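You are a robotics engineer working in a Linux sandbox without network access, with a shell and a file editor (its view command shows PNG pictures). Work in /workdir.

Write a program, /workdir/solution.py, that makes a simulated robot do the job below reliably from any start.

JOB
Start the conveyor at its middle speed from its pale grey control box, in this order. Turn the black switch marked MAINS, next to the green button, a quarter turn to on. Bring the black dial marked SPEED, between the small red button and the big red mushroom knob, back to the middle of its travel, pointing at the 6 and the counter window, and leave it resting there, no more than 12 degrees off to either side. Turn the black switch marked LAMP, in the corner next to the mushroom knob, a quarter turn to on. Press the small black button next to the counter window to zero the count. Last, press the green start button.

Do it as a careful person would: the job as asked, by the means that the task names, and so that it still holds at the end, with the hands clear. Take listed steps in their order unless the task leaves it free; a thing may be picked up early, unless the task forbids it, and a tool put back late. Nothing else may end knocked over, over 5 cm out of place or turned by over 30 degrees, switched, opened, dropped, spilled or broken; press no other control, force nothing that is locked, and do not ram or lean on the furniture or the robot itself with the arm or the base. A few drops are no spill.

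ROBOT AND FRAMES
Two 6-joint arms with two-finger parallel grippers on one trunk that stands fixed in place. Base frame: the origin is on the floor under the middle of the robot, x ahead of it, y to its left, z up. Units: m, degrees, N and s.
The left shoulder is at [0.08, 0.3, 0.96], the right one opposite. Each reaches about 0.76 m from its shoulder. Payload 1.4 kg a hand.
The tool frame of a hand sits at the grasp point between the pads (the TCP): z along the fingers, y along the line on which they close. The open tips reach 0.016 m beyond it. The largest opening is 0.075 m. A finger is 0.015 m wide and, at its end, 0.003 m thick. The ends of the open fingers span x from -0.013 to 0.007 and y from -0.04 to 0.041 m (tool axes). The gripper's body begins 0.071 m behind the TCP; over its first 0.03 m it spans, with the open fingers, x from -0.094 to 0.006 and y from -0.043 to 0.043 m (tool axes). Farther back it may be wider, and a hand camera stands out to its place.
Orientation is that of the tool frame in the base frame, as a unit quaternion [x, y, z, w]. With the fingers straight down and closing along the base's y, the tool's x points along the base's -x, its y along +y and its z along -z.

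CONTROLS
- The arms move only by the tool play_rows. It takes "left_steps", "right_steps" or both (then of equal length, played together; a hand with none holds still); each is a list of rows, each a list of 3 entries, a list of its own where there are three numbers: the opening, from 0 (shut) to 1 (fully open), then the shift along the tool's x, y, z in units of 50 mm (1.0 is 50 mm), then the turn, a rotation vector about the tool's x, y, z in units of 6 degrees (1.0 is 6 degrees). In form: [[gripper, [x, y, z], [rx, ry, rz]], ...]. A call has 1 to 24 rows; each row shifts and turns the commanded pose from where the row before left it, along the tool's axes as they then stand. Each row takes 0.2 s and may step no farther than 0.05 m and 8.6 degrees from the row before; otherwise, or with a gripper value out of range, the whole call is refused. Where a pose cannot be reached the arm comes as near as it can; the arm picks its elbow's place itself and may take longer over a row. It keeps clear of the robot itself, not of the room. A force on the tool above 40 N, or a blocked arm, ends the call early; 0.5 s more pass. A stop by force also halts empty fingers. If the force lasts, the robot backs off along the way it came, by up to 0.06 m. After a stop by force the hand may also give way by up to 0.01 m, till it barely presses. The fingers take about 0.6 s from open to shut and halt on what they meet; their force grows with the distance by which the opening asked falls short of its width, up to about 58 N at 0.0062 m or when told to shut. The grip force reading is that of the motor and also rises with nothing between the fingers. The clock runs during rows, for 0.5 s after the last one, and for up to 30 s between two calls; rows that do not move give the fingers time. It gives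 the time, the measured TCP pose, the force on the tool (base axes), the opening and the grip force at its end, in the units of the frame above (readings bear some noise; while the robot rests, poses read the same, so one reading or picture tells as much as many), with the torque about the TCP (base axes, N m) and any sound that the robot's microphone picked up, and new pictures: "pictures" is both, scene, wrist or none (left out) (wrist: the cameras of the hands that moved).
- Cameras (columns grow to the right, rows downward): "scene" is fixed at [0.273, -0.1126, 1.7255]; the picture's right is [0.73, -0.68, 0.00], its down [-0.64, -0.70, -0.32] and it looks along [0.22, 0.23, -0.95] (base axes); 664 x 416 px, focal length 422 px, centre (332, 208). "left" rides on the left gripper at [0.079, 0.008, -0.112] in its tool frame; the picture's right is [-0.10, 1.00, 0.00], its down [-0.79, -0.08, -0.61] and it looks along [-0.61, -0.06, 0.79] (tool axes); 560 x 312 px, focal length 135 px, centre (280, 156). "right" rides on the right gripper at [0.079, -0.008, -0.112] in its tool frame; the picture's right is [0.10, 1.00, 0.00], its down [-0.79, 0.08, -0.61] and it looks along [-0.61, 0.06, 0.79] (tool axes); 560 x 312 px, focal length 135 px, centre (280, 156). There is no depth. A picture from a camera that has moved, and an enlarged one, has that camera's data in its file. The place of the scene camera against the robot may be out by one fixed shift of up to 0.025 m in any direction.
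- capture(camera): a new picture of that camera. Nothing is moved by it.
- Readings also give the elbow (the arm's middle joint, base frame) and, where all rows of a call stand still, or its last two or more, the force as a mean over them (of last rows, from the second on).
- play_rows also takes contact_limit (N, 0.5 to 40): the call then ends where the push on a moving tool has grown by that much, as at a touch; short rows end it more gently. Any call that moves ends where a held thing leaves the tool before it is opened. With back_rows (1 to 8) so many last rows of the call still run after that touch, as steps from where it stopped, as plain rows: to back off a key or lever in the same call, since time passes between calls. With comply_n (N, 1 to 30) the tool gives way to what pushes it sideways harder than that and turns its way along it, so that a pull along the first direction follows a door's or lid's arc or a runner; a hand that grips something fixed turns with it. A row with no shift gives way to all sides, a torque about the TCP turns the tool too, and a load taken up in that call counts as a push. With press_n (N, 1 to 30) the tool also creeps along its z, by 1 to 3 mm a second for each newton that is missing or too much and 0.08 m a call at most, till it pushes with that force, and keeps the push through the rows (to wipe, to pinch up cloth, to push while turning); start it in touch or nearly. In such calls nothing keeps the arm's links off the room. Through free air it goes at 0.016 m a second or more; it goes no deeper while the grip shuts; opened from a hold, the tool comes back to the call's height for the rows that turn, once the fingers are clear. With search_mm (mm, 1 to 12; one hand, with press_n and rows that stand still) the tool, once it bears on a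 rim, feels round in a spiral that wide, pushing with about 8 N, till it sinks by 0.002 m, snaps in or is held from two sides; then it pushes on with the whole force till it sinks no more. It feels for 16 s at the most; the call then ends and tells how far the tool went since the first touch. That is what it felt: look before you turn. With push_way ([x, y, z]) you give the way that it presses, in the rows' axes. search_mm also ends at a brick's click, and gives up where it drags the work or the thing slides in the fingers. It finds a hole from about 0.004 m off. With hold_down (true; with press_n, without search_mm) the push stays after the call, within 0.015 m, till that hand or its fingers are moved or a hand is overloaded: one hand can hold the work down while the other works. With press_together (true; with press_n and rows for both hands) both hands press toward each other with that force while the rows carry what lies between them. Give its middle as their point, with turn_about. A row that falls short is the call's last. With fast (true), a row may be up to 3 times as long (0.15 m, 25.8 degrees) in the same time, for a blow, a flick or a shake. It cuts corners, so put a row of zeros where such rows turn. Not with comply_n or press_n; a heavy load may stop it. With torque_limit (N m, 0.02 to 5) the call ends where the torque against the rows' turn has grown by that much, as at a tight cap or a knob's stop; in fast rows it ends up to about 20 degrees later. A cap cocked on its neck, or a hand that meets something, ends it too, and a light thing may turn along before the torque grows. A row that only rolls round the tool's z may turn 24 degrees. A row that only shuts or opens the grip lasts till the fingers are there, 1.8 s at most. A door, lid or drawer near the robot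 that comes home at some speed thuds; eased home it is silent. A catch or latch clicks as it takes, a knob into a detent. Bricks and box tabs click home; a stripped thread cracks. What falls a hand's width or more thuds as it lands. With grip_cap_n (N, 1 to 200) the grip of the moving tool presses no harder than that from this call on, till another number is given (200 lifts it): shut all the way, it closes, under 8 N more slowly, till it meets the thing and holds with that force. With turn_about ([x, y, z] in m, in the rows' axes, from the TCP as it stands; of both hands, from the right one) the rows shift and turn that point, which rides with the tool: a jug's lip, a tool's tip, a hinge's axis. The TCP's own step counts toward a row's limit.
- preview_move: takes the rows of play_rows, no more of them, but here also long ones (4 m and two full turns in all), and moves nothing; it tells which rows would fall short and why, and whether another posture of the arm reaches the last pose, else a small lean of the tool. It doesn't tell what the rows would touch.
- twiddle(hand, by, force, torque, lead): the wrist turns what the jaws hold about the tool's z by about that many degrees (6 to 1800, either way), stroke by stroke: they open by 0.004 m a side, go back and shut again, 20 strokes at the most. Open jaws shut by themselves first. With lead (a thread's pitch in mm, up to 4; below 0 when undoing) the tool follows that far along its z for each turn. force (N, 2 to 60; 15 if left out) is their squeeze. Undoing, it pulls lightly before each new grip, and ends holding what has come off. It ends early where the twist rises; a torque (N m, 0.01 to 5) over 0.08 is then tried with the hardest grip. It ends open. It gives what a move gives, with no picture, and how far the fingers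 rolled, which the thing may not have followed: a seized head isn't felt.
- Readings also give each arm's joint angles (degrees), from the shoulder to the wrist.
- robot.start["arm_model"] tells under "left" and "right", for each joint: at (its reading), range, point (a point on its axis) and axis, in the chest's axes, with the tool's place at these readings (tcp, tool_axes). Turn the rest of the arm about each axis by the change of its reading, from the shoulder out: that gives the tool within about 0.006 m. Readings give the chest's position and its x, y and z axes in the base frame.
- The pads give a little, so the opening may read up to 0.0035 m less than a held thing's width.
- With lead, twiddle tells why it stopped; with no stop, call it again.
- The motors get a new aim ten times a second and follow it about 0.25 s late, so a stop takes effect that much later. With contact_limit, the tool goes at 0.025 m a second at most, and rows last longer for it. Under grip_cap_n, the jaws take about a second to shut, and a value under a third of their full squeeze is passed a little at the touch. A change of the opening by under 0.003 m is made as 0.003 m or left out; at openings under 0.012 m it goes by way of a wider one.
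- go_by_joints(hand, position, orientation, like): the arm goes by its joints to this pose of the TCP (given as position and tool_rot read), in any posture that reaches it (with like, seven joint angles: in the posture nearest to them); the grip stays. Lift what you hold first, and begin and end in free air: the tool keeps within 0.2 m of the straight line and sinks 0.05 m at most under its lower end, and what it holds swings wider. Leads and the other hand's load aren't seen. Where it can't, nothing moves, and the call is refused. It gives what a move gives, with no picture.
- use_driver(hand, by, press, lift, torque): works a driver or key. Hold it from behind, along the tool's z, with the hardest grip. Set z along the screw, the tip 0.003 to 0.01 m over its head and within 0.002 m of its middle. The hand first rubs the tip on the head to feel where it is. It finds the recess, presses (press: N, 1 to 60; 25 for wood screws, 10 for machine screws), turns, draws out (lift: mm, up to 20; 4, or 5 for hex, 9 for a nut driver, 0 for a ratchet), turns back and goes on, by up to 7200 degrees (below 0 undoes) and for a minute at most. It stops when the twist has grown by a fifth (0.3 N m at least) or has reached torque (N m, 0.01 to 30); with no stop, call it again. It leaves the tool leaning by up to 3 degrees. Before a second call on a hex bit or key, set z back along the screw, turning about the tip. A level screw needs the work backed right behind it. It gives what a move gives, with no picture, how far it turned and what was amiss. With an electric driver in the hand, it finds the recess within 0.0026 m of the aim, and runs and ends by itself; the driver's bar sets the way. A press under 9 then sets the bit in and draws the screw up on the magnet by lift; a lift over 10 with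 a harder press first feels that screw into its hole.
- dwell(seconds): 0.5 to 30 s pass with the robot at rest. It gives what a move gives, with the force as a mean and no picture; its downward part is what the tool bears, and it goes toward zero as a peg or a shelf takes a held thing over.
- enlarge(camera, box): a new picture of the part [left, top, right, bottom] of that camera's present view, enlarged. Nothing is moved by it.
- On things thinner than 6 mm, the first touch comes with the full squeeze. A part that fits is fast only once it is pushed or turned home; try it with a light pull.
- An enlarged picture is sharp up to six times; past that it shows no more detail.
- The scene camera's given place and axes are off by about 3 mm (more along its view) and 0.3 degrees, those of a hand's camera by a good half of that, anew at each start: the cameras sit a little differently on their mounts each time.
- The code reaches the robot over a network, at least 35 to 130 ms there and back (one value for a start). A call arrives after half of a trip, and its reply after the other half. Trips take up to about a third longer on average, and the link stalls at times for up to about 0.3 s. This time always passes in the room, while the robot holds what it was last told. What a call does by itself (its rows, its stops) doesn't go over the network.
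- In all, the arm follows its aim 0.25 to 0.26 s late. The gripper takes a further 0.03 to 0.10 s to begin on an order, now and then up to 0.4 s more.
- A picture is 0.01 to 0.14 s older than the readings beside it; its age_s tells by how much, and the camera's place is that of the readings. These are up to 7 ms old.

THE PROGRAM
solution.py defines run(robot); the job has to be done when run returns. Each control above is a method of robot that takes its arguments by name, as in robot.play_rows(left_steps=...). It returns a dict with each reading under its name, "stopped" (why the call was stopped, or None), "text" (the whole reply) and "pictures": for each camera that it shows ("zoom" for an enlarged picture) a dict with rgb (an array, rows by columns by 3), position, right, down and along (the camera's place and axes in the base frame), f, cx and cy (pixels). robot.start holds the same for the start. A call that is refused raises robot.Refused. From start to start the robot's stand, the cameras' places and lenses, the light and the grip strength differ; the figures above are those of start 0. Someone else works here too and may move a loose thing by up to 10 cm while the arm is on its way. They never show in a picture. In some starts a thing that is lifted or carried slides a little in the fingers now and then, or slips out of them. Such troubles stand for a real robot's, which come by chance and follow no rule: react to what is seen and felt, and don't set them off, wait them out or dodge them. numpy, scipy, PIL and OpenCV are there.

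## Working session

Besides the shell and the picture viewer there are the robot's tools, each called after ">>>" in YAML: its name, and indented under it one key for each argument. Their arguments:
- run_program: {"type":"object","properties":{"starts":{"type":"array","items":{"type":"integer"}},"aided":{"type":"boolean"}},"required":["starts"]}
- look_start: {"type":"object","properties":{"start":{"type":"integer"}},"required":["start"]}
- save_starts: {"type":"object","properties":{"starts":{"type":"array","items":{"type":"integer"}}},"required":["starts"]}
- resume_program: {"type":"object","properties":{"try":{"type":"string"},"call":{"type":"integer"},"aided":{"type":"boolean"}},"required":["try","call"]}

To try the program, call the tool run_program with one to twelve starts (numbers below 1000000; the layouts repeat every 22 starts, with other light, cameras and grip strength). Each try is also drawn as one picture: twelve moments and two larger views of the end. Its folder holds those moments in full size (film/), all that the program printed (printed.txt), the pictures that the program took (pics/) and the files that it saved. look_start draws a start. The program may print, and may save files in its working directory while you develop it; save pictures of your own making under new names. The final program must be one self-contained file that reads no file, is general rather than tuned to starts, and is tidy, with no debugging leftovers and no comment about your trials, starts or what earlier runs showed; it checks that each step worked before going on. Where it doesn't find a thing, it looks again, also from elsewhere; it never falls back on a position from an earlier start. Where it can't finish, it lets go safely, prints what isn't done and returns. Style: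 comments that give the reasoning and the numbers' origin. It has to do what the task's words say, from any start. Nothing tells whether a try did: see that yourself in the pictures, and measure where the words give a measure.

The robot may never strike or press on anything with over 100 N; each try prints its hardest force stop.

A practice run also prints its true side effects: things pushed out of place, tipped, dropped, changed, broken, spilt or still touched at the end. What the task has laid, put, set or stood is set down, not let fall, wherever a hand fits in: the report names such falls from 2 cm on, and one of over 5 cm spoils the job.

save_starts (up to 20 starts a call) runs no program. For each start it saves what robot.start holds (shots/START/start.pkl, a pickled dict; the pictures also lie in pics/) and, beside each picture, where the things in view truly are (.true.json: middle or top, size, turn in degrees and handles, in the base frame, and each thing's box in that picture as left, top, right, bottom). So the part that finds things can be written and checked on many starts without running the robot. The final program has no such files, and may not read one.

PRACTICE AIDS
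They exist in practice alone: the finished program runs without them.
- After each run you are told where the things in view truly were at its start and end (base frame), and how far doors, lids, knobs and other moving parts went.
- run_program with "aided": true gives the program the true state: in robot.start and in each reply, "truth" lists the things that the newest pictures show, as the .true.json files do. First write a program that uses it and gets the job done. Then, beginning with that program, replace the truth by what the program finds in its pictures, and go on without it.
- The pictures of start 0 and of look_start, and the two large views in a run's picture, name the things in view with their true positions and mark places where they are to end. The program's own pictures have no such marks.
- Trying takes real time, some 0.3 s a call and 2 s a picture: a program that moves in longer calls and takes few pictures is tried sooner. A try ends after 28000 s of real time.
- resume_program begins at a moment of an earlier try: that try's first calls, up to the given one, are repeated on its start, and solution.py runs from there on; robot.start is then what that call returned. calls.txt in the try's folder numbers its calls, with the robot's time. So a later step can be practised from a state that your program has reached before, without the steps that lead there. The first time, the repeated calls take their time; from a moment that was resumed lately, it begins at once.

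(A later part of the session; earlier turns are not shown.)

View /tmp/pinch.png

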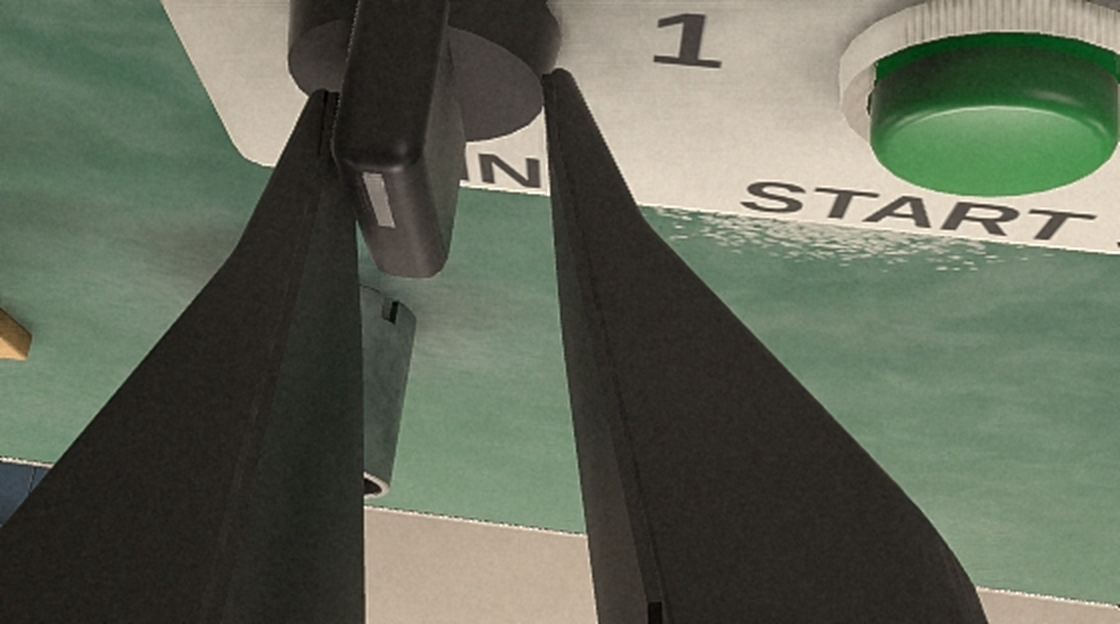

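>>> run_program:
  starts: [5002,16004,27006,38008,49010,60012,171014,282016,393018,604020,815029,926031]

```text
start 5002: the program ran to its end; ended at 113 s after 98 calls; force stops 0; side effects: none; picture: runs/017_start5002/film.png
truly, at the start (base frame, m): mains switch middle [0.612, -0.027, 0.805], turned to 0.0 degrees (shut 0.0, open 90.0); speed dial middle [0.612, 0.135, 0.805], turned to 90.0 degrees (shut -110.0, open 110.0); lamp switch middle [0.546, 0.215, 0.805], turned to 0.0 degrees (shut 0.0, open 90.0); zero button middle [0.549, 0.171, 0.8], slid to -0.0 (shut 0.0, open 0.004); start button middle [0.612, 0.033, 0.8], slid to -0.0 (shut 0.0, open 0.004); emergency stop knob middle [0.614, 0.201, 0.819], slid to 0.0 (shut 0.0, open 0.008); baseless vacuum jug middle [0.628, -0.428, 0.841], turned 150.0 degrees; based vacuum jug middle [0.671, -0.204, 0.841], turned 165.0 degrees; stop button middle [0.612, 0.081, 0.8], slid to -0.0 (shut 0.0, open 0.004); jug base middle [0.695, -0.21, 0.96], turned 165.0 degrees; jug lid middle [0.647, -0.439, 0.729], turned to 0.0 degrees (shut 0.0, open 70.0); jug lid middle [0.692, -0.209, 0.729], turned to 0.0 degrees (shut 0.0, open 70.0)
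truly, at the end (base frame, m): mains switch middle [0.612, -0.027, 0.805], turned to 90.0 degrees (shut 0.0, open 90.0); speed dial middle [0.612, 0.135, 0.805], turned to 1.5 degrees (shut -110.0, open 110.0); lamp switch middle [0.546, 0.215, 0.805], turned to 90.0 degrees (shut 0.0, open 90.0); zero button middle [0.549, 0.171, 0.8], slid to -0.0 (shut 0.0, open 0.004); start button middle [0.612, 0.033, 0.8], slid to -0.0 (shut 0.0, open 0.004); emergency stop knob middle [0.614, 0.201, 0.819], slid to 0.0 (shut 0.0, open 0.008); baseless vacuum jug middle [0.628, -0.428, 0.841], turned 150.0 degrees; based vacuum jug middle [0.671, -0.204, 0.841], turned 165.0 degrees; jug base middle [0.695, -0.21, 0.96], turned 165.0 degrees; stop button middle [0.612, 0.081, 0.8], slid to -0.0 (shut 0.0, open 0.004); jug lid middle [0.647, -0.439, 0.729], turned to 0.0 degrees (shut 0.0, open 70.0); jug lid middle [0.692, -0.209, 0.729], turned to 0.0 degrees (shut 0.0, open 70.0)
truly, parts that move: mains switch turns from 0 (shut) to 90 (open) degrees: 0 at the start, 0 to 90 on the way, 90 at the end; speed dial turns from -110 (shut) to 110 (open) degrees: 90 at the start, 1.3 to 90.4 on the way, 1.5 at the end; lamp switch turns from 0 (shut) to 90 (open) degrees: 0 at the start, 0 to 90 on the way, 90 at the end; zero button slides from 0 (shut) to 4 (open) mm: -0 at the start, -0 to 4 on the way, -0 at the end; start button slides from 0 (shut) to 4 (open) mm: -0 at the start, -0 to 4 on the way, -0 at the end; emergency stop knob slides from 0 (shut) to 8 (open) mm: 0 at the start, 0 to 0 on the way, 0 at the end; stop button slides from 0 (shut) to 4 (open) mm: -0 at the start, -0 to -0 on the way, -0 at the end; jug lid turns from 0 (shut) to 70 (open) degrees: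 0 at the start, 0 to 0 on the way, 0 at the end
MAINS switch: reads 90 degrees
SPEED dial: reads 2 degrees
LAMP switch: reads 90 degrees
ZERO button: pressed
START button: pressed

start 16004: the program ran to its end; ended at 121 s after 104 calls; force stops 0; side effects: none; picture: runs/017_start16004/film.png
truly, at the start (base frame, m): mains switch middle [0.562, -0.027, 0.805], turned to 0.0 degrees (shut 0.0, open 90.0); speed dial middle [0.562, 0.135, 0.805], turned to 90.0 degrees (shut -110.0, open 110.0); lamp switch middle [0.496, 0.215, 0.805], turned to 0.0 degrees (shut 0.0, open 90.0); zero button middle [0.499, 0.171, 0.8], slid to -0.0 (shut 0.0, open 0.004); start button middle [0.562, 0.033, 0.8], slid to -0.0 (shut 0.0, open 0.004); emergency stop knob middle [0.564, 0.201, 0.819], slid to 0.0 (shut 0.0, open 0.008); baseless vacuum jug middle [0.578, -0.428, 0.841], turned 150.0 degrees; based vacuum jug middle [0.621, -0.204, 0.841], turned 165.0 degrees; jug base middle [0.645, -0.21, 0.96], turned 165.0 degrees; jug lid middle [0.597, -0.439, 0.729], turned to 0.0 degrees (shut 0.0, open 70.0); stop button middle [0.562, 0.081, 0.8], slid to -0.0 (shut 0.0, open 0.004); jug lid middle [0.642, -0.209, 0.729], turned to 0.0 degrees (shut 0.0, open 70.0)
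truly, at the end (base frame, m): mains switch middle [0.562, -0.027, 0.805], turned to 90.0 degrees (shut 0.0, open 90.0); speed dial middle [0.562, 0.135, 0.805], turned to -0.3 degrees (shut -110.0, open 110.0); lamp switch middle [0.496, 0.215, 0.805], turned to 90.0 degrees (shut 0.0, open 90.0); zero button middle [0.499, 0.171, 0.8], slid to -0.0 (shut 0.0, open 0.004); start button middle [0.562, 0.033, 0.8], slid to -0.0 (shut 0.0, open 0.004); emergency stop knob middle [0.564, 0.201, 0.819], slid to 0.0 (shut 0.0, open 0.008); baseless vacuum jug middle [0.578, -0.428, 0.841], turned 150.0 degrees; based vacuum jug middle [0.621, -0.204, 0.841], turned 165.0 degrees; jug base middle [0.645, -0.21, 0.96], turned 165.0 degrees; jug lid middle [0.597, -0.439, 0.729], turned to 0.0 degrees (shut 0.0, open 70.0); stop button middle [0.562, 0.081, 0.8], slid to -0.0 (shut 0.0, open 0.004); jug lid middle [0.642, -0.209, 0.729], turned to 0.0 degrees (shut 0.0, open 70.0)
truly, parts that move: mains switch turns from 0 (shut) to 90 (open) degrees: 0 at the start, 0 to 90 on the way, 90 at the end; speed dial turns from -110 (shut) to 110 (open) degrees: 90 at the start, -0.3 to 90 on the way, -0.3 at the end; lamp switch turns from 0 (shut) to 90 (open) degrees: 0 at the start, 0 to 90 on the way, 90 at the end; zero button slides from 0 (shut) to 4 (open) mm: -0 at the start, -0 to 4 on the way, -0 at the end; start button slides from 0 (shut) to 4 (open) mm: -0 at the start, -0 to 4 on the way, -0 at the end; emergency stop knob slides from 0 (shut) to 8 (open) mm: 0 at the start, 0 to 0 on the way, 0 at the end; jug lid turns from 0 (shut) to 70 (open) degrees: 0 at the start, 0 to 0 on the way, 0 at the end; stop button slides from 0 (shut) to 4 (open) mm: -0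 at the start, -0 to -0 on the way, -0 at the end
MAINS switch: reads 90 degrees
SPEED dial: reads -1 degrees
LAMP switch: reads 90 degrees
ZERO button: pressed
START button: pressed

start 27006: the program ran to its end; ended at 116 s after 100 calls; force stops 0; side effects: none; picture: runs/017_start27006/film.png
truly, at the start (base frame, m): mains switch middle [0.612, -0.027, 0.805], turned to 0.0 degrees (shut 0.0, open 90.0); speed dial middle [0.612, 0.135, 0.805], turned to 90.0 degrees (shut -110.0, open 110.0); lamp switch middle [0.546, 0.215, 0.805], turned to 0.0 degrees (shut 0.0, open 90.0); zero button middle [0.549, 0.171, 0.8], slid to -0.0 (shut 0.0, open 0.004); start button middle [0.612, 0.033, 0.8], slid to -0.0 (shut 0.0, open 0.004); emergency stop knob middle [0.614, 0.201, 0.819], slid to 0.0 (shut 0.0, open 0.008); baseless vacuum jug middle [0.628, -0.428, 0.841], turned 150.0 degrees; based vacuum jug middle [0.671, -0.204, 0.841], turned 165.0 degrees; stop button middle [0.612, 0.081, 0.8], slid to -0.0 (shut 0.0, open 0.004); jug base middle [0.695, -0.21, 0.96], turned 165.0 degrees; jug lid middle [0.647, -0.439, 0.729], turned to 0.0 degrees (shut 0.0, open 70.0); jug lid middle [0.692, -0.209, 0.729], turned to 0.0 degrees (shut 0.0, open 70.0)
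truly, at the end (base frame, m): mains switch middle [0.612, -0.027, 0.805], turned to 90.0 degrees (shut 0.0, open 90.0); speed dial middle [0.612, 0.135, 0.805], turned to -0.4 degrees (shut -110.0, open 110.0); lamp switch middle [0.546, 0.215, 0.805], turned to 90.0 degrees (shut 0.0, open 90.0); zero button middle [0.549, 0.171, 0.8], slid to -0.0 (shut 0.0, open 0.004); start button middle [0.612, 0.033, 0.8], slid to -0.0 (shut 0.0, open 0.004); emergency stop knob middle [0.614, 0.201, 0.819], slid to 0.0 (shut 0.0, open 0.008); baseless vacuum jug middle [0.628, -0.428, 0.841], turned 150.0 degrees; based vacuum jug middle [0.671, -0.204, 0.841], turned 165.0 degrees; jug base middle [0.695, -0.21, 0.96], turned 165.0 degrees; stop button middle [0.612, 0.081, 0.8], slid to -0.0 (shut 0.0, open 0.004); jug lid middle [0.647, -0.439, 0.729], turned to 0.0 degrees (shut 0.0, open 70.0); jug lid middle [0.692, -0.209, 0.729], turned to 0.0 degrees (shut 0.0, open 70.0)
truly, parts that move: mains switch turns from 0 (shut) to 90 (open) degrees: 0 at the start, 0 to 90 on the way, 90 at the end; speed dial turns from -110 (shut) to 110 (open) degrees: 90 at the start, -0.4 to 90 on the way, -0.4 at the end; lamp switch turns from 0 (shut) to 90 (open) degrees: 0 at the start, 0 to 90 on the way, 90 at the end; zero button slides from 0 (shut) to 4 (open) mm: -0 at the start, -0 to 4 on the way, -0 at the end; start button slides from 0 (shut) to 4 (open) mm: -0 at the start, -0 to 4 on the way, -0 at the end; emergency stop knob slides from 0 (shut) to 8 (open) mm: 0 at the start, 0 to 0 on the way, 0 at the end; stop button slides from 0 (shut) to 4 (open) mm: -0 at the start, -0 to -0 on the way, -0 at the end; jug lid turns from 0 (shut) to 70 (open) degrees: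 0 at the start, 0 to 0 on the way, 0 at the end
MAINS switch: reads 92 degrees
SPEED dial: reads 0 degrees
LAMP switch: reads 89 degrees
ZERO button: pressed
START button: pressed

start 38008: the program ran to its end; ended at 123 s after 108 calls; force stops 0; side effects: none; picture: runs/017_start38008/film.png
truly, at the start (base frame, m): mains switch middle [0.612, -0.027, 0.805], turned to 0.0 degrees (shut 0.0, open 90.0); speed dial middle [0.612, 0.135, 0.805], turned to 90.0 degrees (shut -110.0, open 110.0); lamp switch middle [0.546, 0.215, 0.805], turned to 0.0 degrees (shut 0.0, open 90.0); zero button middle [0.549, 0.171, 0.8], slid to -0.0 (shut 0.0, open 0.004); start button middle [0.612, 0.033, 0.8], slid to -0.0 (shut 0.0, open 0.004); emergency stop knob middle [0.614, 0.201, 0.819], slid to 0.0 (shut 0.0, open 0.008); baseless vacuum jug middle [0.628, -0.428, 0.841], turned 150.0 degrees; based vacuum jug middle [0.671, -0.204, 0.841], turned 165.0 degrees; stop button middle [0.612, 0.081, 0.8], slid to -0.0 (shut 0.0, open 0.004); jug base middle [0.695, -0.21, 0.96], turned 165.0 degrees; jug lid middle [0.647, -0.439, 0.729], turned to 0.0 degrees (shut 0.0, open 70.0); jug lid middle [0.692, -0.209, 0.729], turned to 0.0 degrees (shut 0.0, open 70.0)
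truly, at the end (base frame, m): mains switch middle [0.612, -0.027, 0.805], turned to 90.0 degrees (shut 0.0, open 90.0); speed dial middle [0.612, 0.135, 0.805], turned to 1.3 degrees (shut -110.0, open 110.0); lamp switch middle [0.546, 0.215, 0.805], turned to 90.0 degrees (shut 0.0, open 90.0); zero button middle [0.549, 0.171, 0.8], slid to -0.0 (shut 0.0, open 0.004); start button middle [0.612, 0.033, 0.8], slid to -0.0 (shut 0.0, open 0.004); emergency stop knob middle [0.614, 0.201, 0.819], slid to 0.0 (shut 0.0, open 0.008); baseless vacuum jug middle [0.628, -0.428, 0.841], turned 150.0 degrees; based vacuum jug middle [0.671, -0.204, 0.841], turned 165.0 degrees; stop button middle [0.612, 0.081, 0.8], slid to -0.0 (shut 0.0, open 0.004); jug base middle [0.695, -0.21, 0.96], turned 165.0 degrees; jug lid middle [0.647, -0.439, 0.729], turned to 0.0 degrees (shut 0.0, open 70.0); jug lid middle [0.692, -0.209, 0.729], turned to 0.0 degrees (shut 0.0, open 70.0)
truly, parts that move: mains switch turns from 0 (shut) to 90 (open) degrees: 0 at the start, 0 to 90 on the way, 90 at the end; speed dial turns from -110 (shut) to 110 (open) degrees: 90 at the start, 1.3 to 91.3 on the way, 1.3 at the end; lamp switch turns from 0 (shut) to 90 (open) degrees: 0 at the start, 0 to 90 on the way, 90 at the end; zero button slides from 0 (shut) to 4 (open) mm: -0 at the start, -0 to 4 on the way, -0 at the end; start button slides from 0 (shut) to 4 (open) mm: -0 at the start, -0 to 4 on the way, -0 at the end; emergency stop knob slides from 0 (shut) to 8 (open) mm: 0 at the start, 0 to 0 on the way, 0 at the end; stop button slides from 0 (shut) to 4 (open) mm: -0 at the start, -0 to -0 on the way, -0 at the end; jug lid turns from 0 (shut) to 70 (open) degrees: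 0 at the start, 0 to 0 on the way, 0 at the end
MAINS switch: reads 90 degrees
SPEED dial: reads 2 degrees
LAMP switch: reads 89 degrees
ZERO button: pressed
START button: pressed

start 49010: the program ran to its end; ended at 122 s after 101 calls; force stops 0; side effects: none; picture: runs/017_start49010/film.png
truly, at the start (base frame, m): mains switch middle [0.612, -0.027, 0.805], turned to 0.0 degrees (shut 0.0, open 90.0); speed dial middle [0.612, 0.135, 0.805], turned to 90.0 degrees (shut -110.0, open 110.0); lamp switch middle [0.546, 0.215, 0.805], turned to 0.0 degrees (shut 0.0, open 90.0); zero button middle [0.549, 0.171, 0.8], slid to -0.0 (shut 0.0, open 0.004); start button middle [0.612, 0.033, 0.8], slid to -0.0 (shut 0.0, open 0.004); emergency stop knob middle [0.614, 0.201, 0.819], slid to 0.0 (shut 0.0, open 0.008); baseless vacuum jug middle [0.628, -0.428, 0.841], turned 150.0 degrees; based vacuum jug middle [0.671, -0.204, 0.841], turned 165.0 degrees; stop button middle [0.612, 0.081, 0.8], slid to -0.0 (shut 0.0, open 0.004); jug base middle [0.695, -0.21, 0.96], turned 165.0 degrees; jug lid middle [0.647, -0.439, 0.729], turned to 0.0 degrees (shut 0.0, open 70.0); jug lid middle [0.692, -0.209, 0.729], turned to 0.0 degrees (shut 0.0, open 70.0)
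truly, at the end (base frame, m): mains switch middle [0.612, -0.027, 0.805], turned to 89.8 degrees (shut 0.0, open 90.0); speed dial middle [0.612, 0.135, 0.805], turned to 0.6 degrees (shut -110.0, open 110.0); lamp switch middle [0.546, 0.215, 0.805], turned to 90.0 degrees (shut 0.0, open 90.0); zero button middle [0.549, 0.171, 0.8], slid to -0.0 (shut 0.0, open 0.004); start button middle [0.612, 0.033, 0.8], slid to -0.0 (shut 0.0, open 0.004); emergency stop knob middle [0.614, 0.201, 0.819], slid to 0.0 (shut 0.0, open 0.008); baseless vacuum jug middle [0.628, -0.428, 0.841], turned 150.0 degrees; based vacuum jug middle [0.671, -0.204, 0.841], turned 165.0 degrees; stop button middle [0.612, 0.081, 0.8], slid to -0.0 (shut 0.0, open 0.004); jug base middle [0.695, -0.21, 0.96], turned 165.0 degrees; jug lid middle [0.647, -0.439, 0.729], turned to 0.0 degrees (shut 0.0, open 70.0); jug lid middle [0.692, -0.209, 0.729], turned to 0.0 degrees (shut 0.0, open 70.0)
truly, parts that move: mains switch turns from 0 (shut) to 90 (open) degrees: 0 at the start, 0 to 90 on the way, 89.8 at the end; speed dial turns from -110 (shut) to 110 (open) degrees: 90 at the start, 0.6 to 91.1 on the way, 0.6 at the end; lamp switch turns from 0 (shut) to 90 (open) degrees: 0 at the start, 0 to 90 on the way, 90 at the end; zero button slides from 0 (shut) to 4 (open) mm: -0 at the start, -0 to 4 on the way, -0 at the end; start button slides from 0 (shut) to 4 (open) mm: -0 at the start, -0 to 4 on the way, -0 at the end; emergency stop knob slides from 0 (shut) to 8 (open) mm: 0 at the start, 0 to 0 on the way, 0 at the end; stop button slides from 0 (shut) to 4 (open) mm: -0 at the start, -0 to -0 on the way, -0 at the end; jug lid turns from 0 (shut) to 70 (open) degrees: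 0 at the start, 0 to 0 on the way, 0 at the end
MAINS switch: reads 91 degrees
SPEED dial: reads -1 degrees
LAMP switch: reads 90 degrees
ZERO button: pressed
START button: pressed

start 60012: the program ran to its end; ended at 117 s after 102 calls; force stops 0; side effects: none; picture: runs/017_start60012/film.png
truly, at the start (base frame, m): mains switch middle [0.612, -0.027, 0.805], turned to 0.0 degrees (shut 0.0, open 90.0); speed dial middle [0.612, 0.135, 0.805], turned to 90.0 degrees (shut -110.0, open 110.0); lamp switch middle [0.546, 0.215, 0.805], turned to 0.0 degrees (shut 0.0, open 90.0); zero button middle [0.549, 0.171, 0.8], slid to -0.0 (shut 0.0, open 0.004); start button middle [0.612, 0.033, 0.8], slid to -0.0 (shut 0.0, open 0.004); emergency stop knob middle [0.614, 0.201, 0.819], slid to 0.0 (shut 0.0, open 0.008); baseless vacuum jug middle [0.628, -0.428, 0.841], turned 150.0 degrees; based vacuum jug middle [0.671, -0.204, 0.841], turned 165.0 degrees; stop button middle [0.612, 0.081, 0.8], slid to -0.0 (shut 0.0, open 0.004); jug base middle [0.695, -0.21, 0.96], turned 165.0 degrees; jug lid middle [0.647, -0.439, 0.729], turned to 0.0 degrees (shut 0.0, open 70.0); jug lid middle [0.692, -0.209, 0.729], turned to 0.0 degrees (shut 0.0, open 70.0)
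truly, at the end (base frame, m): mains switch middle [0.612, -0.027, 0.805], turned to 90.0 degrees (shut 0.0, open 90.0); speed dial middle [0.612, 0.135, 0.805], turned to 0.2 degrees (shut -110.0, open 110.0); lamp switch middle [0.546, 0.215, 0.805], turned to 90.0 degrees (shut 0.0, open 90.0); zero button middle [0.549, 0.171, 0.8], slid to -0.0 (shut 0.0, open 0.004); start button middle [0.612, 0.033, 0.8], slid to -0.0 (shut 0.0, open 0.004); emergency stop knob middle [0.614, 0.201, 0.819], slid to 0.0 (shut 0.0, open 0.008); baseless vacuum jug middle [0.628, -0.428, 0.841], turned 150.0 degrees; based vacuum jug middle [0.671, -0.204, 0.841], turned 165.0 degrees; stop button middle [0.612, 0.081, 0.8], slid to -0.0 (shut 0.0, open 0.004); jug base middle [0.695, -0.21, 0.96], turned 165.0 degrees; jug lid middle [0.647, -0.439, 0.729], turned to 0.0 degrees (shut 0.0, open 70.0); jug lid middle [0.692, -0.209, 0.729], turned to 0.0 degrees (shut 0.0, open 70.0)
truly, parts that move: mains switch turns from 0 (shut) to 90 (open) degrees: 0 at the start, 0 to 90 on the way, 90 at the end; speed dial turns from -110 (shut) to 110 (open) degrees: 90 at the start, 0.2 to 91.9 on the way, 0.2 at the end; lamp switch turns from 0 (shut) to 90 (open) degrees: 0 at the start, 0 to 90 on the way, 90 at the end; zero button slides from 0 (shut) to 4 (open) mm: -0 at the start, -0 to 4 on the way, -0 at the end; start button slides from 0 (shut) to 4 (open) mm: -0 at the start, -0 to 4 on the way, -0 at the end; emergency stop knob slides from 0 (shut) to 8 (open) mm: 0 at the start, 0 to 0 on the way, 0 at the end; stop button slides from 0 (shut) to 4 (open) mm: -0 at the start, -0 to -0 on the way, -0 at the end; jug lid turns from 0 (shut) to 70 (open) degrees: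 0 at the start, 0 to 0 on the way, 0 at the end
MAINS switch: reads 89 degrees
SPEED dial: reads 0 degrees
LAMP switch: reads 89 degrees
ZERO button: pressed
START button: pressed

start 171014: the program ran to its end; ended at 127 s after 105 calls; force stops 0; side effects: none; picture: runs/017_start171014/film.png
truly, at the start (base frame, m): mains switch middle [0.612, -0.027, 0.805], turned to 0.0 degrees (shut 0.0, open 90.0); speed dial middle [0.612, 0.135, 0.805], turned to 90.0 degrees (shut -110.0, open 110.0); lamp switch middle [0.546, 0.215, 0.805], turned to 0.0 degrees (shut 0.0, open 90.0); zero button middle [0.549, 0.171, 0.8], slid to -0.0 (shut 0.0, open 0.004); start button middle [0.612, 0.033, 0.8], slid to -0.0 (shut 0.0, open 0.004); emergency stop knob middle [0.614, 0.201, 0.819], slid to 0.0 (shut 0.0, open 0.008); baseless vacuum jug middle [0.628, -0.428, 0.841], turned 150.0 degrees; based vacuum jug middle [0.671, -0.204, 0.841], turned 165.0 degrees; stop button middle [0.612, 0.081, 0.8], slid to -0.0 (shut 0.0, open 0.004); jug base middle [0.695, -0.21, 0.96], turned 165.0 degrees; jug lid middle [0.647, -0.439, 0.729], turned to 0.0 degrees (shut 0.0, open 70.0); jug lid middle [0.692, -0.209, 0.729], turned to 0.0 degrees (shut 0.0, open 70.0)
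truly, at the end (base frame, m): mains switch middle [0.612, -0.027, 0.805], turned to 90.0 degrees (shut 0.0, open 90.0); speed dial middle [0.612, 0.135, 0.805], turned to 1.4 degrees (shut -110.0, open 110.0); lamp switch middle [0.546, 0.215, 0.805], turned to 90.0 degrees (shut 0.0, open 90.0); zero button middle [0.549, 0.171, 0.8], slid to -0.0 (shut 0.0, open 0.004); start button middle [0.612, 0.033, 0.8], slid to -0.0 (shut 0.0, open 0.004); emergency stop knob middle [0.614, 0.201, 0.819], slid to 0.0 (shut 0.0, open 0.008); baseless vacuum jug middle [0.628, -0.428, 0.841], turned 150.0 degrees; based vacuum jug middle [0.671, -0.204, 0.841], turned 165.0 degrees; stop button middle [0.612, 0.081, 0.8], slid to -0.0 (shut 0.0, open 0.004); jug base middle [0.695, -0.21, 0.96], turned 165.0 degrees; jug lid middle [0.647, -0.439, 0.729], turned to 0.0 degrees (shut 0.0, open 70.0); jug lid middle [0.692, -0.209, 0.729], turned to 0.0 degrees (shut 0.0, open 70.0)
truly, parts that move: mains switch turns from 0 (shut) to 90 (open) degrees: 0 at the start, 0 to 90 on the way, 90 at the end; speed dial turns from -110 (shut) to 110 (open) degrees: 90 at the start, 1.4 to 90 on the way, 1.4 at the end; lamp switch turns from 0 (shut) to 90 (open) degrees: 0 at the start, 0 to 90 on the way, 90 at the end; zero button slides from 0 (shut) to 4 (open) mm: -0 at the start, -0 to 4 on the way, -0 at the end; start button slides from 0 (shut) to 4 (open) mm: -0 at the start, -0 to 4 on the way, -0 at the end; emergency stop knob slides from 0 (shut) to 8 (open) mm: 0 at the start, 0 to 0 on the way, 0 at the end; stop button slides from 0 (shut) to 4 (open) mm: -0 at the start, -0 to -0 on the way, -0 at the end; jug lid turns from 0 (shut) to 70 (open) degrees: 0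 at the start, 0 to 0 on the way, 0 at the end
MAINS switch: reads 91 degrees
SPEED dial: reads 1 degrees
LAMP switch: reads 89 degrees
ZERO button: pressed
START button: pressed

start 282016: the program ran to its end; ended at 136 s after 119 calls; force stops 0; side effects: none; picture: runs/017_start282016/film.png
truly, at the start (base frame, m): mains switch middle [0.612, -0.027, 0.805], turned to 0.0 degrees (shut 0.0, open 90.0); speed dial middle [0.612, 0.135, 0.805], turned to 90.0 degrees (shut -110.0, open 110.0); lamp switch middle [0.546, 0.215, 0.805], turned to 0.0 degrees (shut 0.0, open 90.0); zero button middle [0.549, 0.171, 0.8], slid to -0.0 (shut 0.0, open 0.004); start button middle [0.612, 0.033, 0.8], slid to -0.0 (shut 0.0, open 0.004); emergency stop knob middle [0.614, 0.201, 0.819], slid to 0.0 (shut 0.0, open 0.008); baseless vacuum jug middle [0.628, -0.428, 0.841], turned 150.0 degrees; based vacuum jug middle [0.671, -0.204, 0.841], turned 165.0 degrees; stop button middle [0.612, 0.081, 0.8], slid to -0.0 (shut 0.0, open 0.004); jug base middle [0.695, -0.21, 0.96], turned 165.0 degrees; jug lid middle [0.647, -0.439, 0.729], turned to 0.0 degrees (shut 0.0, open 70.0); jug lid middle [0.692, -0.209, 0.729], turned to 0.0 degrees (shut 0.0, open 70.0)
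truly, at the end (base frame, m): mains switch middle [0.612, -0.027, 0.805], turned to 90.0 degrees (shut 0.0, open 90.0); speed dial middle [0.612, 0.135, 0.805], turned to 0.4 degrees (shut -110.0, open 110.0); lamp switch middle [0.546, 0.215, 0.805], turned to 90.0 degrees (shut 0.0, open 90.0); zero button middle [0.549, 0.171, 0.8], slid to -0.0 (shut 0.0, open 0.004); start button middle [0.612, 0.033, 0.8], slid to -0.0 (shut 0.0, open 0.004); emergency stop knob middle [0.614, 0.201, 0.819], slid to 0.0 (shut 0.0, open 0.008); baseless vacuum jug middle [0.628, -0.428, 0.841], turned 150.0 degrees; based vacuum jug middle [0.671, -0.204, 0.841], turned 165.0 degrees; stop button middle [0.612, 0.081, 0.8], slid to -0.0 (shut 0.0, open 0.004); jug base middle [0.695, -0.21, 0.96], turned 165.0 degrees; jug lid middle [0.647, -0.439, 0.729], turned to 0.0 degrees (shut 0.0, open 70.0); jug lid middle [0.692, -0.209, 0.729], turned to 0.0 degrees (shut 0.0, open 70.0)
truly, parts that move: mains switch turns from 0 (shut) to 90 (open) degrees: 0 at the start, 0 to 90 on the way, 90 at the end; speed dial turns from -110 (shut) to 110 (open) degrees: 90 at the start, 0 to 90.5 on the way, 0.4 at the end; lamp switch turns from 0 (shut) to 90 (open) degrees: 0 at the start, 0 to 90 on the way, 90 at the end; zero button slides from 0 (shut) to 4 (open) mm: -0 at the start, -0 to 4 on the way, -0 at the end; start button slides from 0 (shut) to 4 (open) mm: -0 at the start, -0 to 4 on the way, -0 at the end; emergency stop knob slides from 0 (shut) to 8 (open) mm: 0 at the start, 0 to 0 on the way, 0 at the end; stop button slides from 0 (shut) to 4 (open) mm: -0 at the start, -0 to -0 on the way, -0 at the end; jug lid turns from 0 (shut) to 70 (open) degrees: 0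 at the start, 0 to 0 on the way, 0 at the end
MAINS switch: reads 89 degrees
SPEED dial: reads 1 degrees
LAMP switch: reads 91 degrees
ZERO button: pressed
START button: pressed

start 393018: the program ran to its end; ended at 120 s after 104 calls; force stops 0; side effects: none; picture: runs/017_start393018/film.png
truly, at the start (base frame, m): mains switch middle [0.562, -0.027, 0.805], turned to 0.0 degrees (shut 0.0, open 90.0); speed dial middle [0.562, 0.135, 0.805], turned to 90.0 degrees (shut -110.0, open 110.0); lamp switch middle [0.496, 0.215, 0.805], turned to 0.0 degrees (shut 0.0, open 90.0); zero button middle [0.499, 0.171, 0.8], slid to -0.0 (shut 0.0, open 0.004); start button middle [0.562, 0.033, 0.8], slid to -0.0 (shut 0.0, open 0.004); emergency stop knob middle [0.564, 0.201, 0.819], slid to 0.0 (shut 0.0, open 0.008); baseless vacuum jug middle [0.578, -0.428, 0.841], turned 150.0 degrees; based vacuum jug middle [0.621, -0.204, 0.841], turned 165.0 degrees; jug base middle [0.645, -0.21, 0.96], turned 165.0 degrees; stop button middle [0.562, 0.081, 0.8], slid to -0.0 (shut 0.0, open 0.004); jug lid middle [0.597, -0.439, 0.729], turned to 0.0 degrees (shut 0.0, open 70.0); jug lid middle [0.642, -0.209, 0.729], turned to 0.0 degrees (shut 0.0, open 70.0)
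truly, at the end (base frame, m): mains switch middle [0.562, -0.027, 0.805], turned to 90.0 degrees (shut 0.0, open 90.0); speed dial middle [0.562, 0.135, 0.805], turned to 0.1 degrees (shut -110.0, open 110.0); lamp switch middle [0.496, 0.215, 0.805], turned to 90.0 degrees (shut 0.0, open 90.0); zero button middle [0.499, 0.171, 0.8], slid to -0.0 (shut 0.0, open 0.004); start button middle [0.562, 0.033, 0.8], slid to -0.0 (shut 0.0, open 0.004); emergency stop knob middle [0.564, 0.201, 0.819], slid to 0.0 (shut 0.0, open 0.008); baseless vacuum jug middle [0.578, -0.428, 0.841], turned 150.0 degrees; based vacuum jug middle [0.621, -0.204, 0.841], turned 165.0 degrees; jug base middle [0.645, -0.21, 0.96], turned 165.0 degrees; stop button middle [0.562, 0.081, 0.8], slid to -0.0 (shut 0.0, open 0.004); jug lid middle [0.597, -0.439, 0.729], turned to 0.0 degrees (shut 0.0, open 70.0); jug lid middle [0.642, -0.209, 0.729], turned to 0.0 degrees (shut 0.0, open 70.0)
truly, parts that move: mains switch turns from 0 (shut) to 90 (open) degrees: 0 at the start, 0 to 90 on the way, 90 at the end; speed dial turns from -110 (shut) to 110 (open) degrees: 90 at the start, 0.1 to 90.9 on the way, 0.1 at the end; lamp switch turns from 0 (shut) to 90 (open) degrees: 0 at the start, 0 to 90 on the way, 90 at the end; zero button slides from 0 (shut) to 4 (open) mm: -0 at the start, -0 to 4 on the way, -0 at the end; start button slides from 0 (shut) to 4 (open) mm: -0 at the start, -0 to 4 on the way, -0 at the end; emergency stop knob slides from 0 (shut) to 8 (open) mm: 0 at the start, 0 to 0 on the way, 0 at the end; stop button slides from 0 (shut) to 4 (open) mm: -0 at the start, -0 to -0 on the way, -0 at the end; jug lid turns from 0 (shut) to 70 (open) degrees: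 0 at the start, 0 to 0 on the way, 0 at the end
MAINS switch: reads 90 degrees
SPEED dial: reads 0 degrees
LAMP switch: reads 91 degrees
ZERO button: pressed
START button: pressed

start 604020: the program ran to its end; ended at 116 s after 105 calls; force stops 0; side effects: none; picture: runs/017_start604020/film.png
truly, at the start (base frame, m): mains switch middle [0.562, -0.027, 0.805], turned to 0.0 degrees (shut 0.0, open 90.0); speed dial middle [0.562, 0.135, 0.805], turned to 90.0 degrees (shut -110.0, open 110.0); lamp switch middle [0.496, 0.215, 0.805], turned to 0.0 degrees (shut 0.0, open 90.0); zero button middle [0.499, 0.171, 0.8], slid to -0.0 (shut 0.0, open 0.004); start button middle [0.562, 0.033, 0.8], slid to -0.0 (shut 0.0, open 0.004); emergency stop knob middle [0.564, 0.201, 0.819], slid to 0.0 (shut 0.0, open 0.008); baseless vacuum jug middle [0.578, -0.428, 0.841], turned 150.0 degrees; based vacuum jug middle [0.621, -0.204, 0.841], turned 165.0 degrees; jug base middle [0.645, -0.21, 0.96], turned 165.0 degrees; stop button middle [0.562, 0.081, 0.8], slid to -0.0 (shut 0.0, open 0.004); jug lid middle [0.597, -0.439, 0.729], turned to 0.0 degrees (shut 0.0, open 70.0); jug lid middle [0.642, -0.209, 0.729], turned to 0.0 degrees (shut 0.0, open 70.0)
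truly, at the end (base frame, m): mains switch middle [0.562, -0.027, 0.805], turned to 90.0 degrees (shut 0.0, open 90.0); speed dial middle [0.562, 0.135, 0.805], turned to -0.1 degrees (shut -110.0, open 110.0); lamp switch middle [0.496, 0.215, 0.805], turned to 90.0 degrees (shut 0.0, open 90.0); zero button middle [0.499, 0.171, 0.8], slid to -0.0 (shut 0.0, open 0.004); start button middle [0.562, 0.033, 0.8], slid to -0.0 (shut 0.0, open 0.004); emergency stop knob middle [0.564, 0.201, 0.819], slid to 0.0 (shut 0.0, open 0.008); baseless vacuum jug middle [0.578, -0.428, 0.841], turned 150.0 degrees; based vacuum jug middle [0.621, -0.204, 0.841], turned 165.0 degrees; jug base middle [0.645, -0.21, 0.96], turned 165.0 degrees; stop button middle [0.562, 0.081, 0.8], slid to -0.0 (shut 0.0, open 0.004); jug lid middle [0.597, -0.439, 0.729], turned to 0.0 degrees (shut 0.0, open 70.0); jug lid middle [0.642, -0.209, 0.729], turned to 0.0 degrees (shut 0.0, open 70.0)
truly, parts that move: mains switch turns from 0 (shut) to 90 (open) degrees: 0 at the start, 0 to 90 on the way, 90 at the end; speed dial turns from -110 (shut) to 110 (open) degrees: 90 at the start, -0.1 to 91.6 on the way, -0.1 at the end; lamp switch turns from 0 (shut) to 90 (open) degrees: 0 at the start, 0 to 90 on the way, 90 at the end; zero button slides from 0 (shut) to 4 (open) mm: -0 at the start, -0 to 4 on the way, -0 at the end; start button slides from 0 (shut) to 4 (open) mm: -0 at the start, -0 to 4 on the way, -0 at the end; emergency stop knob slides from 0 (shut) to 8 (open) mm: 0 at the start, 0 to 0 on the way, 0 at the end; stop button slides from 0 (shut) to 4 (open) mm: -0 at the start, -0 to -0 on the way, -0 at the end; jug lid turns from 0 (shut) to 70 (open) degrees: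 0 at the start, 0 to 0 on the way, 0 at the end
MAINS switch: reads 90 degrees
SPEED dial: reads 0 degrees
LAMP switch: reads 89 degrees
ZERO button: pressed
START button: pressed

start 815029: the program ran to its end; ended at 114 s after 103 calls; force stops 0; side effects: none; picture: runs/017_start815029/film.png
truly, at the start (base frame, m): mains switch middle [0.612, -0.027, 0.805], turned to 0.0 degrees (shut 0.0, open 90.0); speed dial middle [0.612, 0.135, 0.805], turned to 90.0 degrees (shut -110.0, open 110.0); lamp switch middle [0.546, 0.215, 0.805], turned to 0.0 degrees (shut 0.0, open 90.0); zero button middle [0.549, 0.171, 0.8], slid to -0.0 (shut 0.0, open 0.004); start button middle [0.612, 0.033, 0.8], slid to -0.0 (shut 0.0, open 0.004); emergency stop knob middle [0.614, 0.201, 0.819], slid to 0.0 (shut 0.0, open 0.008); baseless vacuum jug middle [0.628, -0.428, 0.841], turned 150.0 degrees; based vacuum jug middle [0.671, -0.204, 0.841], turned 165.0 degrees; stop button middle [0.612, 0.081, 0.8], slid to -0.0 (shut 0.0, open 0.004); jug base middle [0.695, -0.21, 0.96], turned 165.0 degrees; jug lid middle [0.647, -0.439, 0.729], turned to 0.0 degrees (shut 0.0, open 70.0); jug lid middle [0.692, -0.209, 0.729], turned to 0.0 degrees (shut 0.0, open 70.0)
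truly, at the end (base frame, m): mains switch middle [0.612, -0.027, 0.805], turned to 90.0 degrees (shut 0.0, open 90.0); speed dial middle [0.612, 0.135, 0.805], turned to 1.0 degrees (shut -110.0, open 110.0); lamp switch middle [0.546, 0.215, 0.805], turned to 89.9 degrees (shut 0.0, open 90.0); zero button middle [0.549, 0.171, 0.8], slid to -0.0 (shut 0.0, open 0.004); start button middle [0.612, 0.033, 0.8], slid to -0.0 (shut 0.0, open 0.004); emergency stop knob middle [0.614, 0.201, 0.819], slid to 0.0 (shut 0.0, open 0.008); baseless vacuum jug middle [0.628, -0.428, 0.841], turned 150.0 degrees; based vacuum jug middle [0.671, -0.204, 0.841], turned 165.0 degrees; stop button middle [0.612, 0.081, 0.8], slid to -0.0 (shut 0.0, open 0.004); jug base middle [0.695, -0.21, 0.96], turned 165.0 degrees; jug lid middle [0.647, -0.439, 0.729], turned to 0.0 degrees (shut 0.0, open 70.0); jug lid middle [0.692, -0.209, 0.729], turned to 0.0 degrees (shut 0.0, open 70.0)
truly, parts that move: mains switch turns from 0 (shut) to 90 (open) degrees: 0 at the start, 0 to 90 on the way, 90 at the end; speed dial turns from -110 (shut) to 110 (open) degrees: 90 at the start, 1 to 90.2 on the way, 1 at the end; lamp switch turns from 0 (shut) to 90 (open) degrees: 0 at the start, 0 to 90 on the way, 89.9 at the end; zero button slides from 0 (shut) to 4 (open) mm: -0 at the start, -0 to 4 on the way, -0 at the end; start button slides from 0 (shut) to 4 (open) mm: -0 at the start, -0 to 4 on the way, -0 at the end; emergency stop knob slides from 0 (shut) to 8 (open) mm: 0 at the start, 0 to 0 on the way, 0 at the end; stop button slides from 0 (shut) to 4 (open) mm: -0 at the start, -0 to -0 on the way, -0 at the end; jug lid turns from 0 (shut) to 70 (open) degrees: 0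 at the start, 0 to 0 on the way, 0 at the end
MAINS switch: reads 89 degrees
SPEED dial: reads 0 degrees
LAMP switch: reads 90 degrees
ZERO button: pressed
START button: pressed

start 926031: the program ran to its end; ended at 127 s after 112 calls; force stops 0; side effects: none; picture: runs/017_start926031/film.png
truly, at the start (base frame, m): mains switch middle [0.562, -0.027, 0.805], turned to 0.0 degrees (shut 0.0, open 90.0); speed dial middle [0.562, 0.135, 0.805], turned to 90.0 degrees (shut -110.0, open 110.0); lamp switch middle [0.496, 0.215, 0.805], turned to 0.0 degrees (shut 0.0, open 90.0); zero button middle [0.499, 0.171, 0.8], slid to -0.0 (shut 0.0, open 0.004); start button middle [0.562, 0.033, 0.8], slid to -0.0 (shut 0.0, open 0.004); emergency stop knob middle [0.564, 0.201, 0.819], slid to 0.0 (shut 0.0, open 0.008); baseless vacuum jug middle [0.578, -0.428, 0.841], turned 150.0 degrees; based vacuum jug middle [0.621, -0.204, 0.841], turned 165.0 degrees; jug base middle [0.645, -0.21, 0.96], turned 165.0 degrees; stop button middle [0.562, 0.081, 0.8], slid to -0.0 (shut 0.0, open 0.004); jug lid middle [0.597, -0.439, 0.729], turned to 0.0 degrees (shut 0.0, open 70.0); jug lid middle [0.642, -0.209, 0.729], turned to 0.0 degrees (shut 0.0, open 70.0)
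truly, at the end (base frame, m): mains switch middle [0.562, -0.027, 0.805], turned to 90.0 degrees (shut 0.0, open 90.0); speed dial middle [0.562, 0.135, 0.805], turned to -0.5 degrees (shut -110.0, open 110.0); lamp switch middle [0.496, 0.215, 0.805], turned to 89.6 degrees (shut 0.0, open 90.0); zero button middle [0.499, 0.171, 0.8], slid to -0.0 (shut 0.0, open 0.004); start button middle [0.562, 0.033, 0.8], slid to -0.0 (shut 0.0, open 0.004); emergency stop knob middle [0.564, 0.201, 0.819], slid to 0.0 (shut 0.0, open 0.008); baseless vacuum jug middle [0.578, -0.428, 0.841], turned 150.0 degrees; based vacuum jug middle [0.621, -0.204, 0.841], turned 165.0 degrees; jug base middle [0.645, -0.21, 0.96], turned 165.0 degrees; stop button middle [0.562, 0.081, 0.8], slid to -0.0 (shut 0.0, open 0.004); jug lid middle [0.597, -0.439, 0.729], turned to 0.0 degrees (shut 0.0, open 70.0); jug lid middle [0.642, -0.209, 0.729], turned to 0.0 degrees (shut 0.0, open 70.0)
truly, parts that move: mains switch turns from 0 (shut) to 90 (open) degrees: 0 at the start, 0 to 90 on the way, 90 at the end; speed dial turns from -110 (shut) to 110 (open) degrees: 90 at the start, -0.5 to 90.8 on the way, -0.5 at the end; lamp switch turns from 0 (shut) to 90 (open) degrees: 0 at the start, 0 to 90 on the way, 89.6 at the end; zero button slides from 0 (shut) to 4 (open) mm: -0 at the start, -0 to 4 on the way, -0 at the end; start button slides from 0 (shut) to 4 (open) mm: -0 at the start, -0 to 4 on the way, -0 at the end; emergency stop knob slides from 0 (shut) to 8 (open) mm: 0 at the start, 0 to 0 on the way, 0 at the end; stop button slides from 0 (shut) to 4 (open) mm: -0 at the start, -0 to -0 on the way, -0 at the end; jug lid turns from 0 (shut) to 70 (open) degrees: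 0 at the start, 0 to 0 on the way, 0 at the end
MAINS switch: reads 90 degrees
SPEED dial: reads -1 degrees
LAMP switch: reads 90 degrees
ZERO button: pressed
START button: pressed
```

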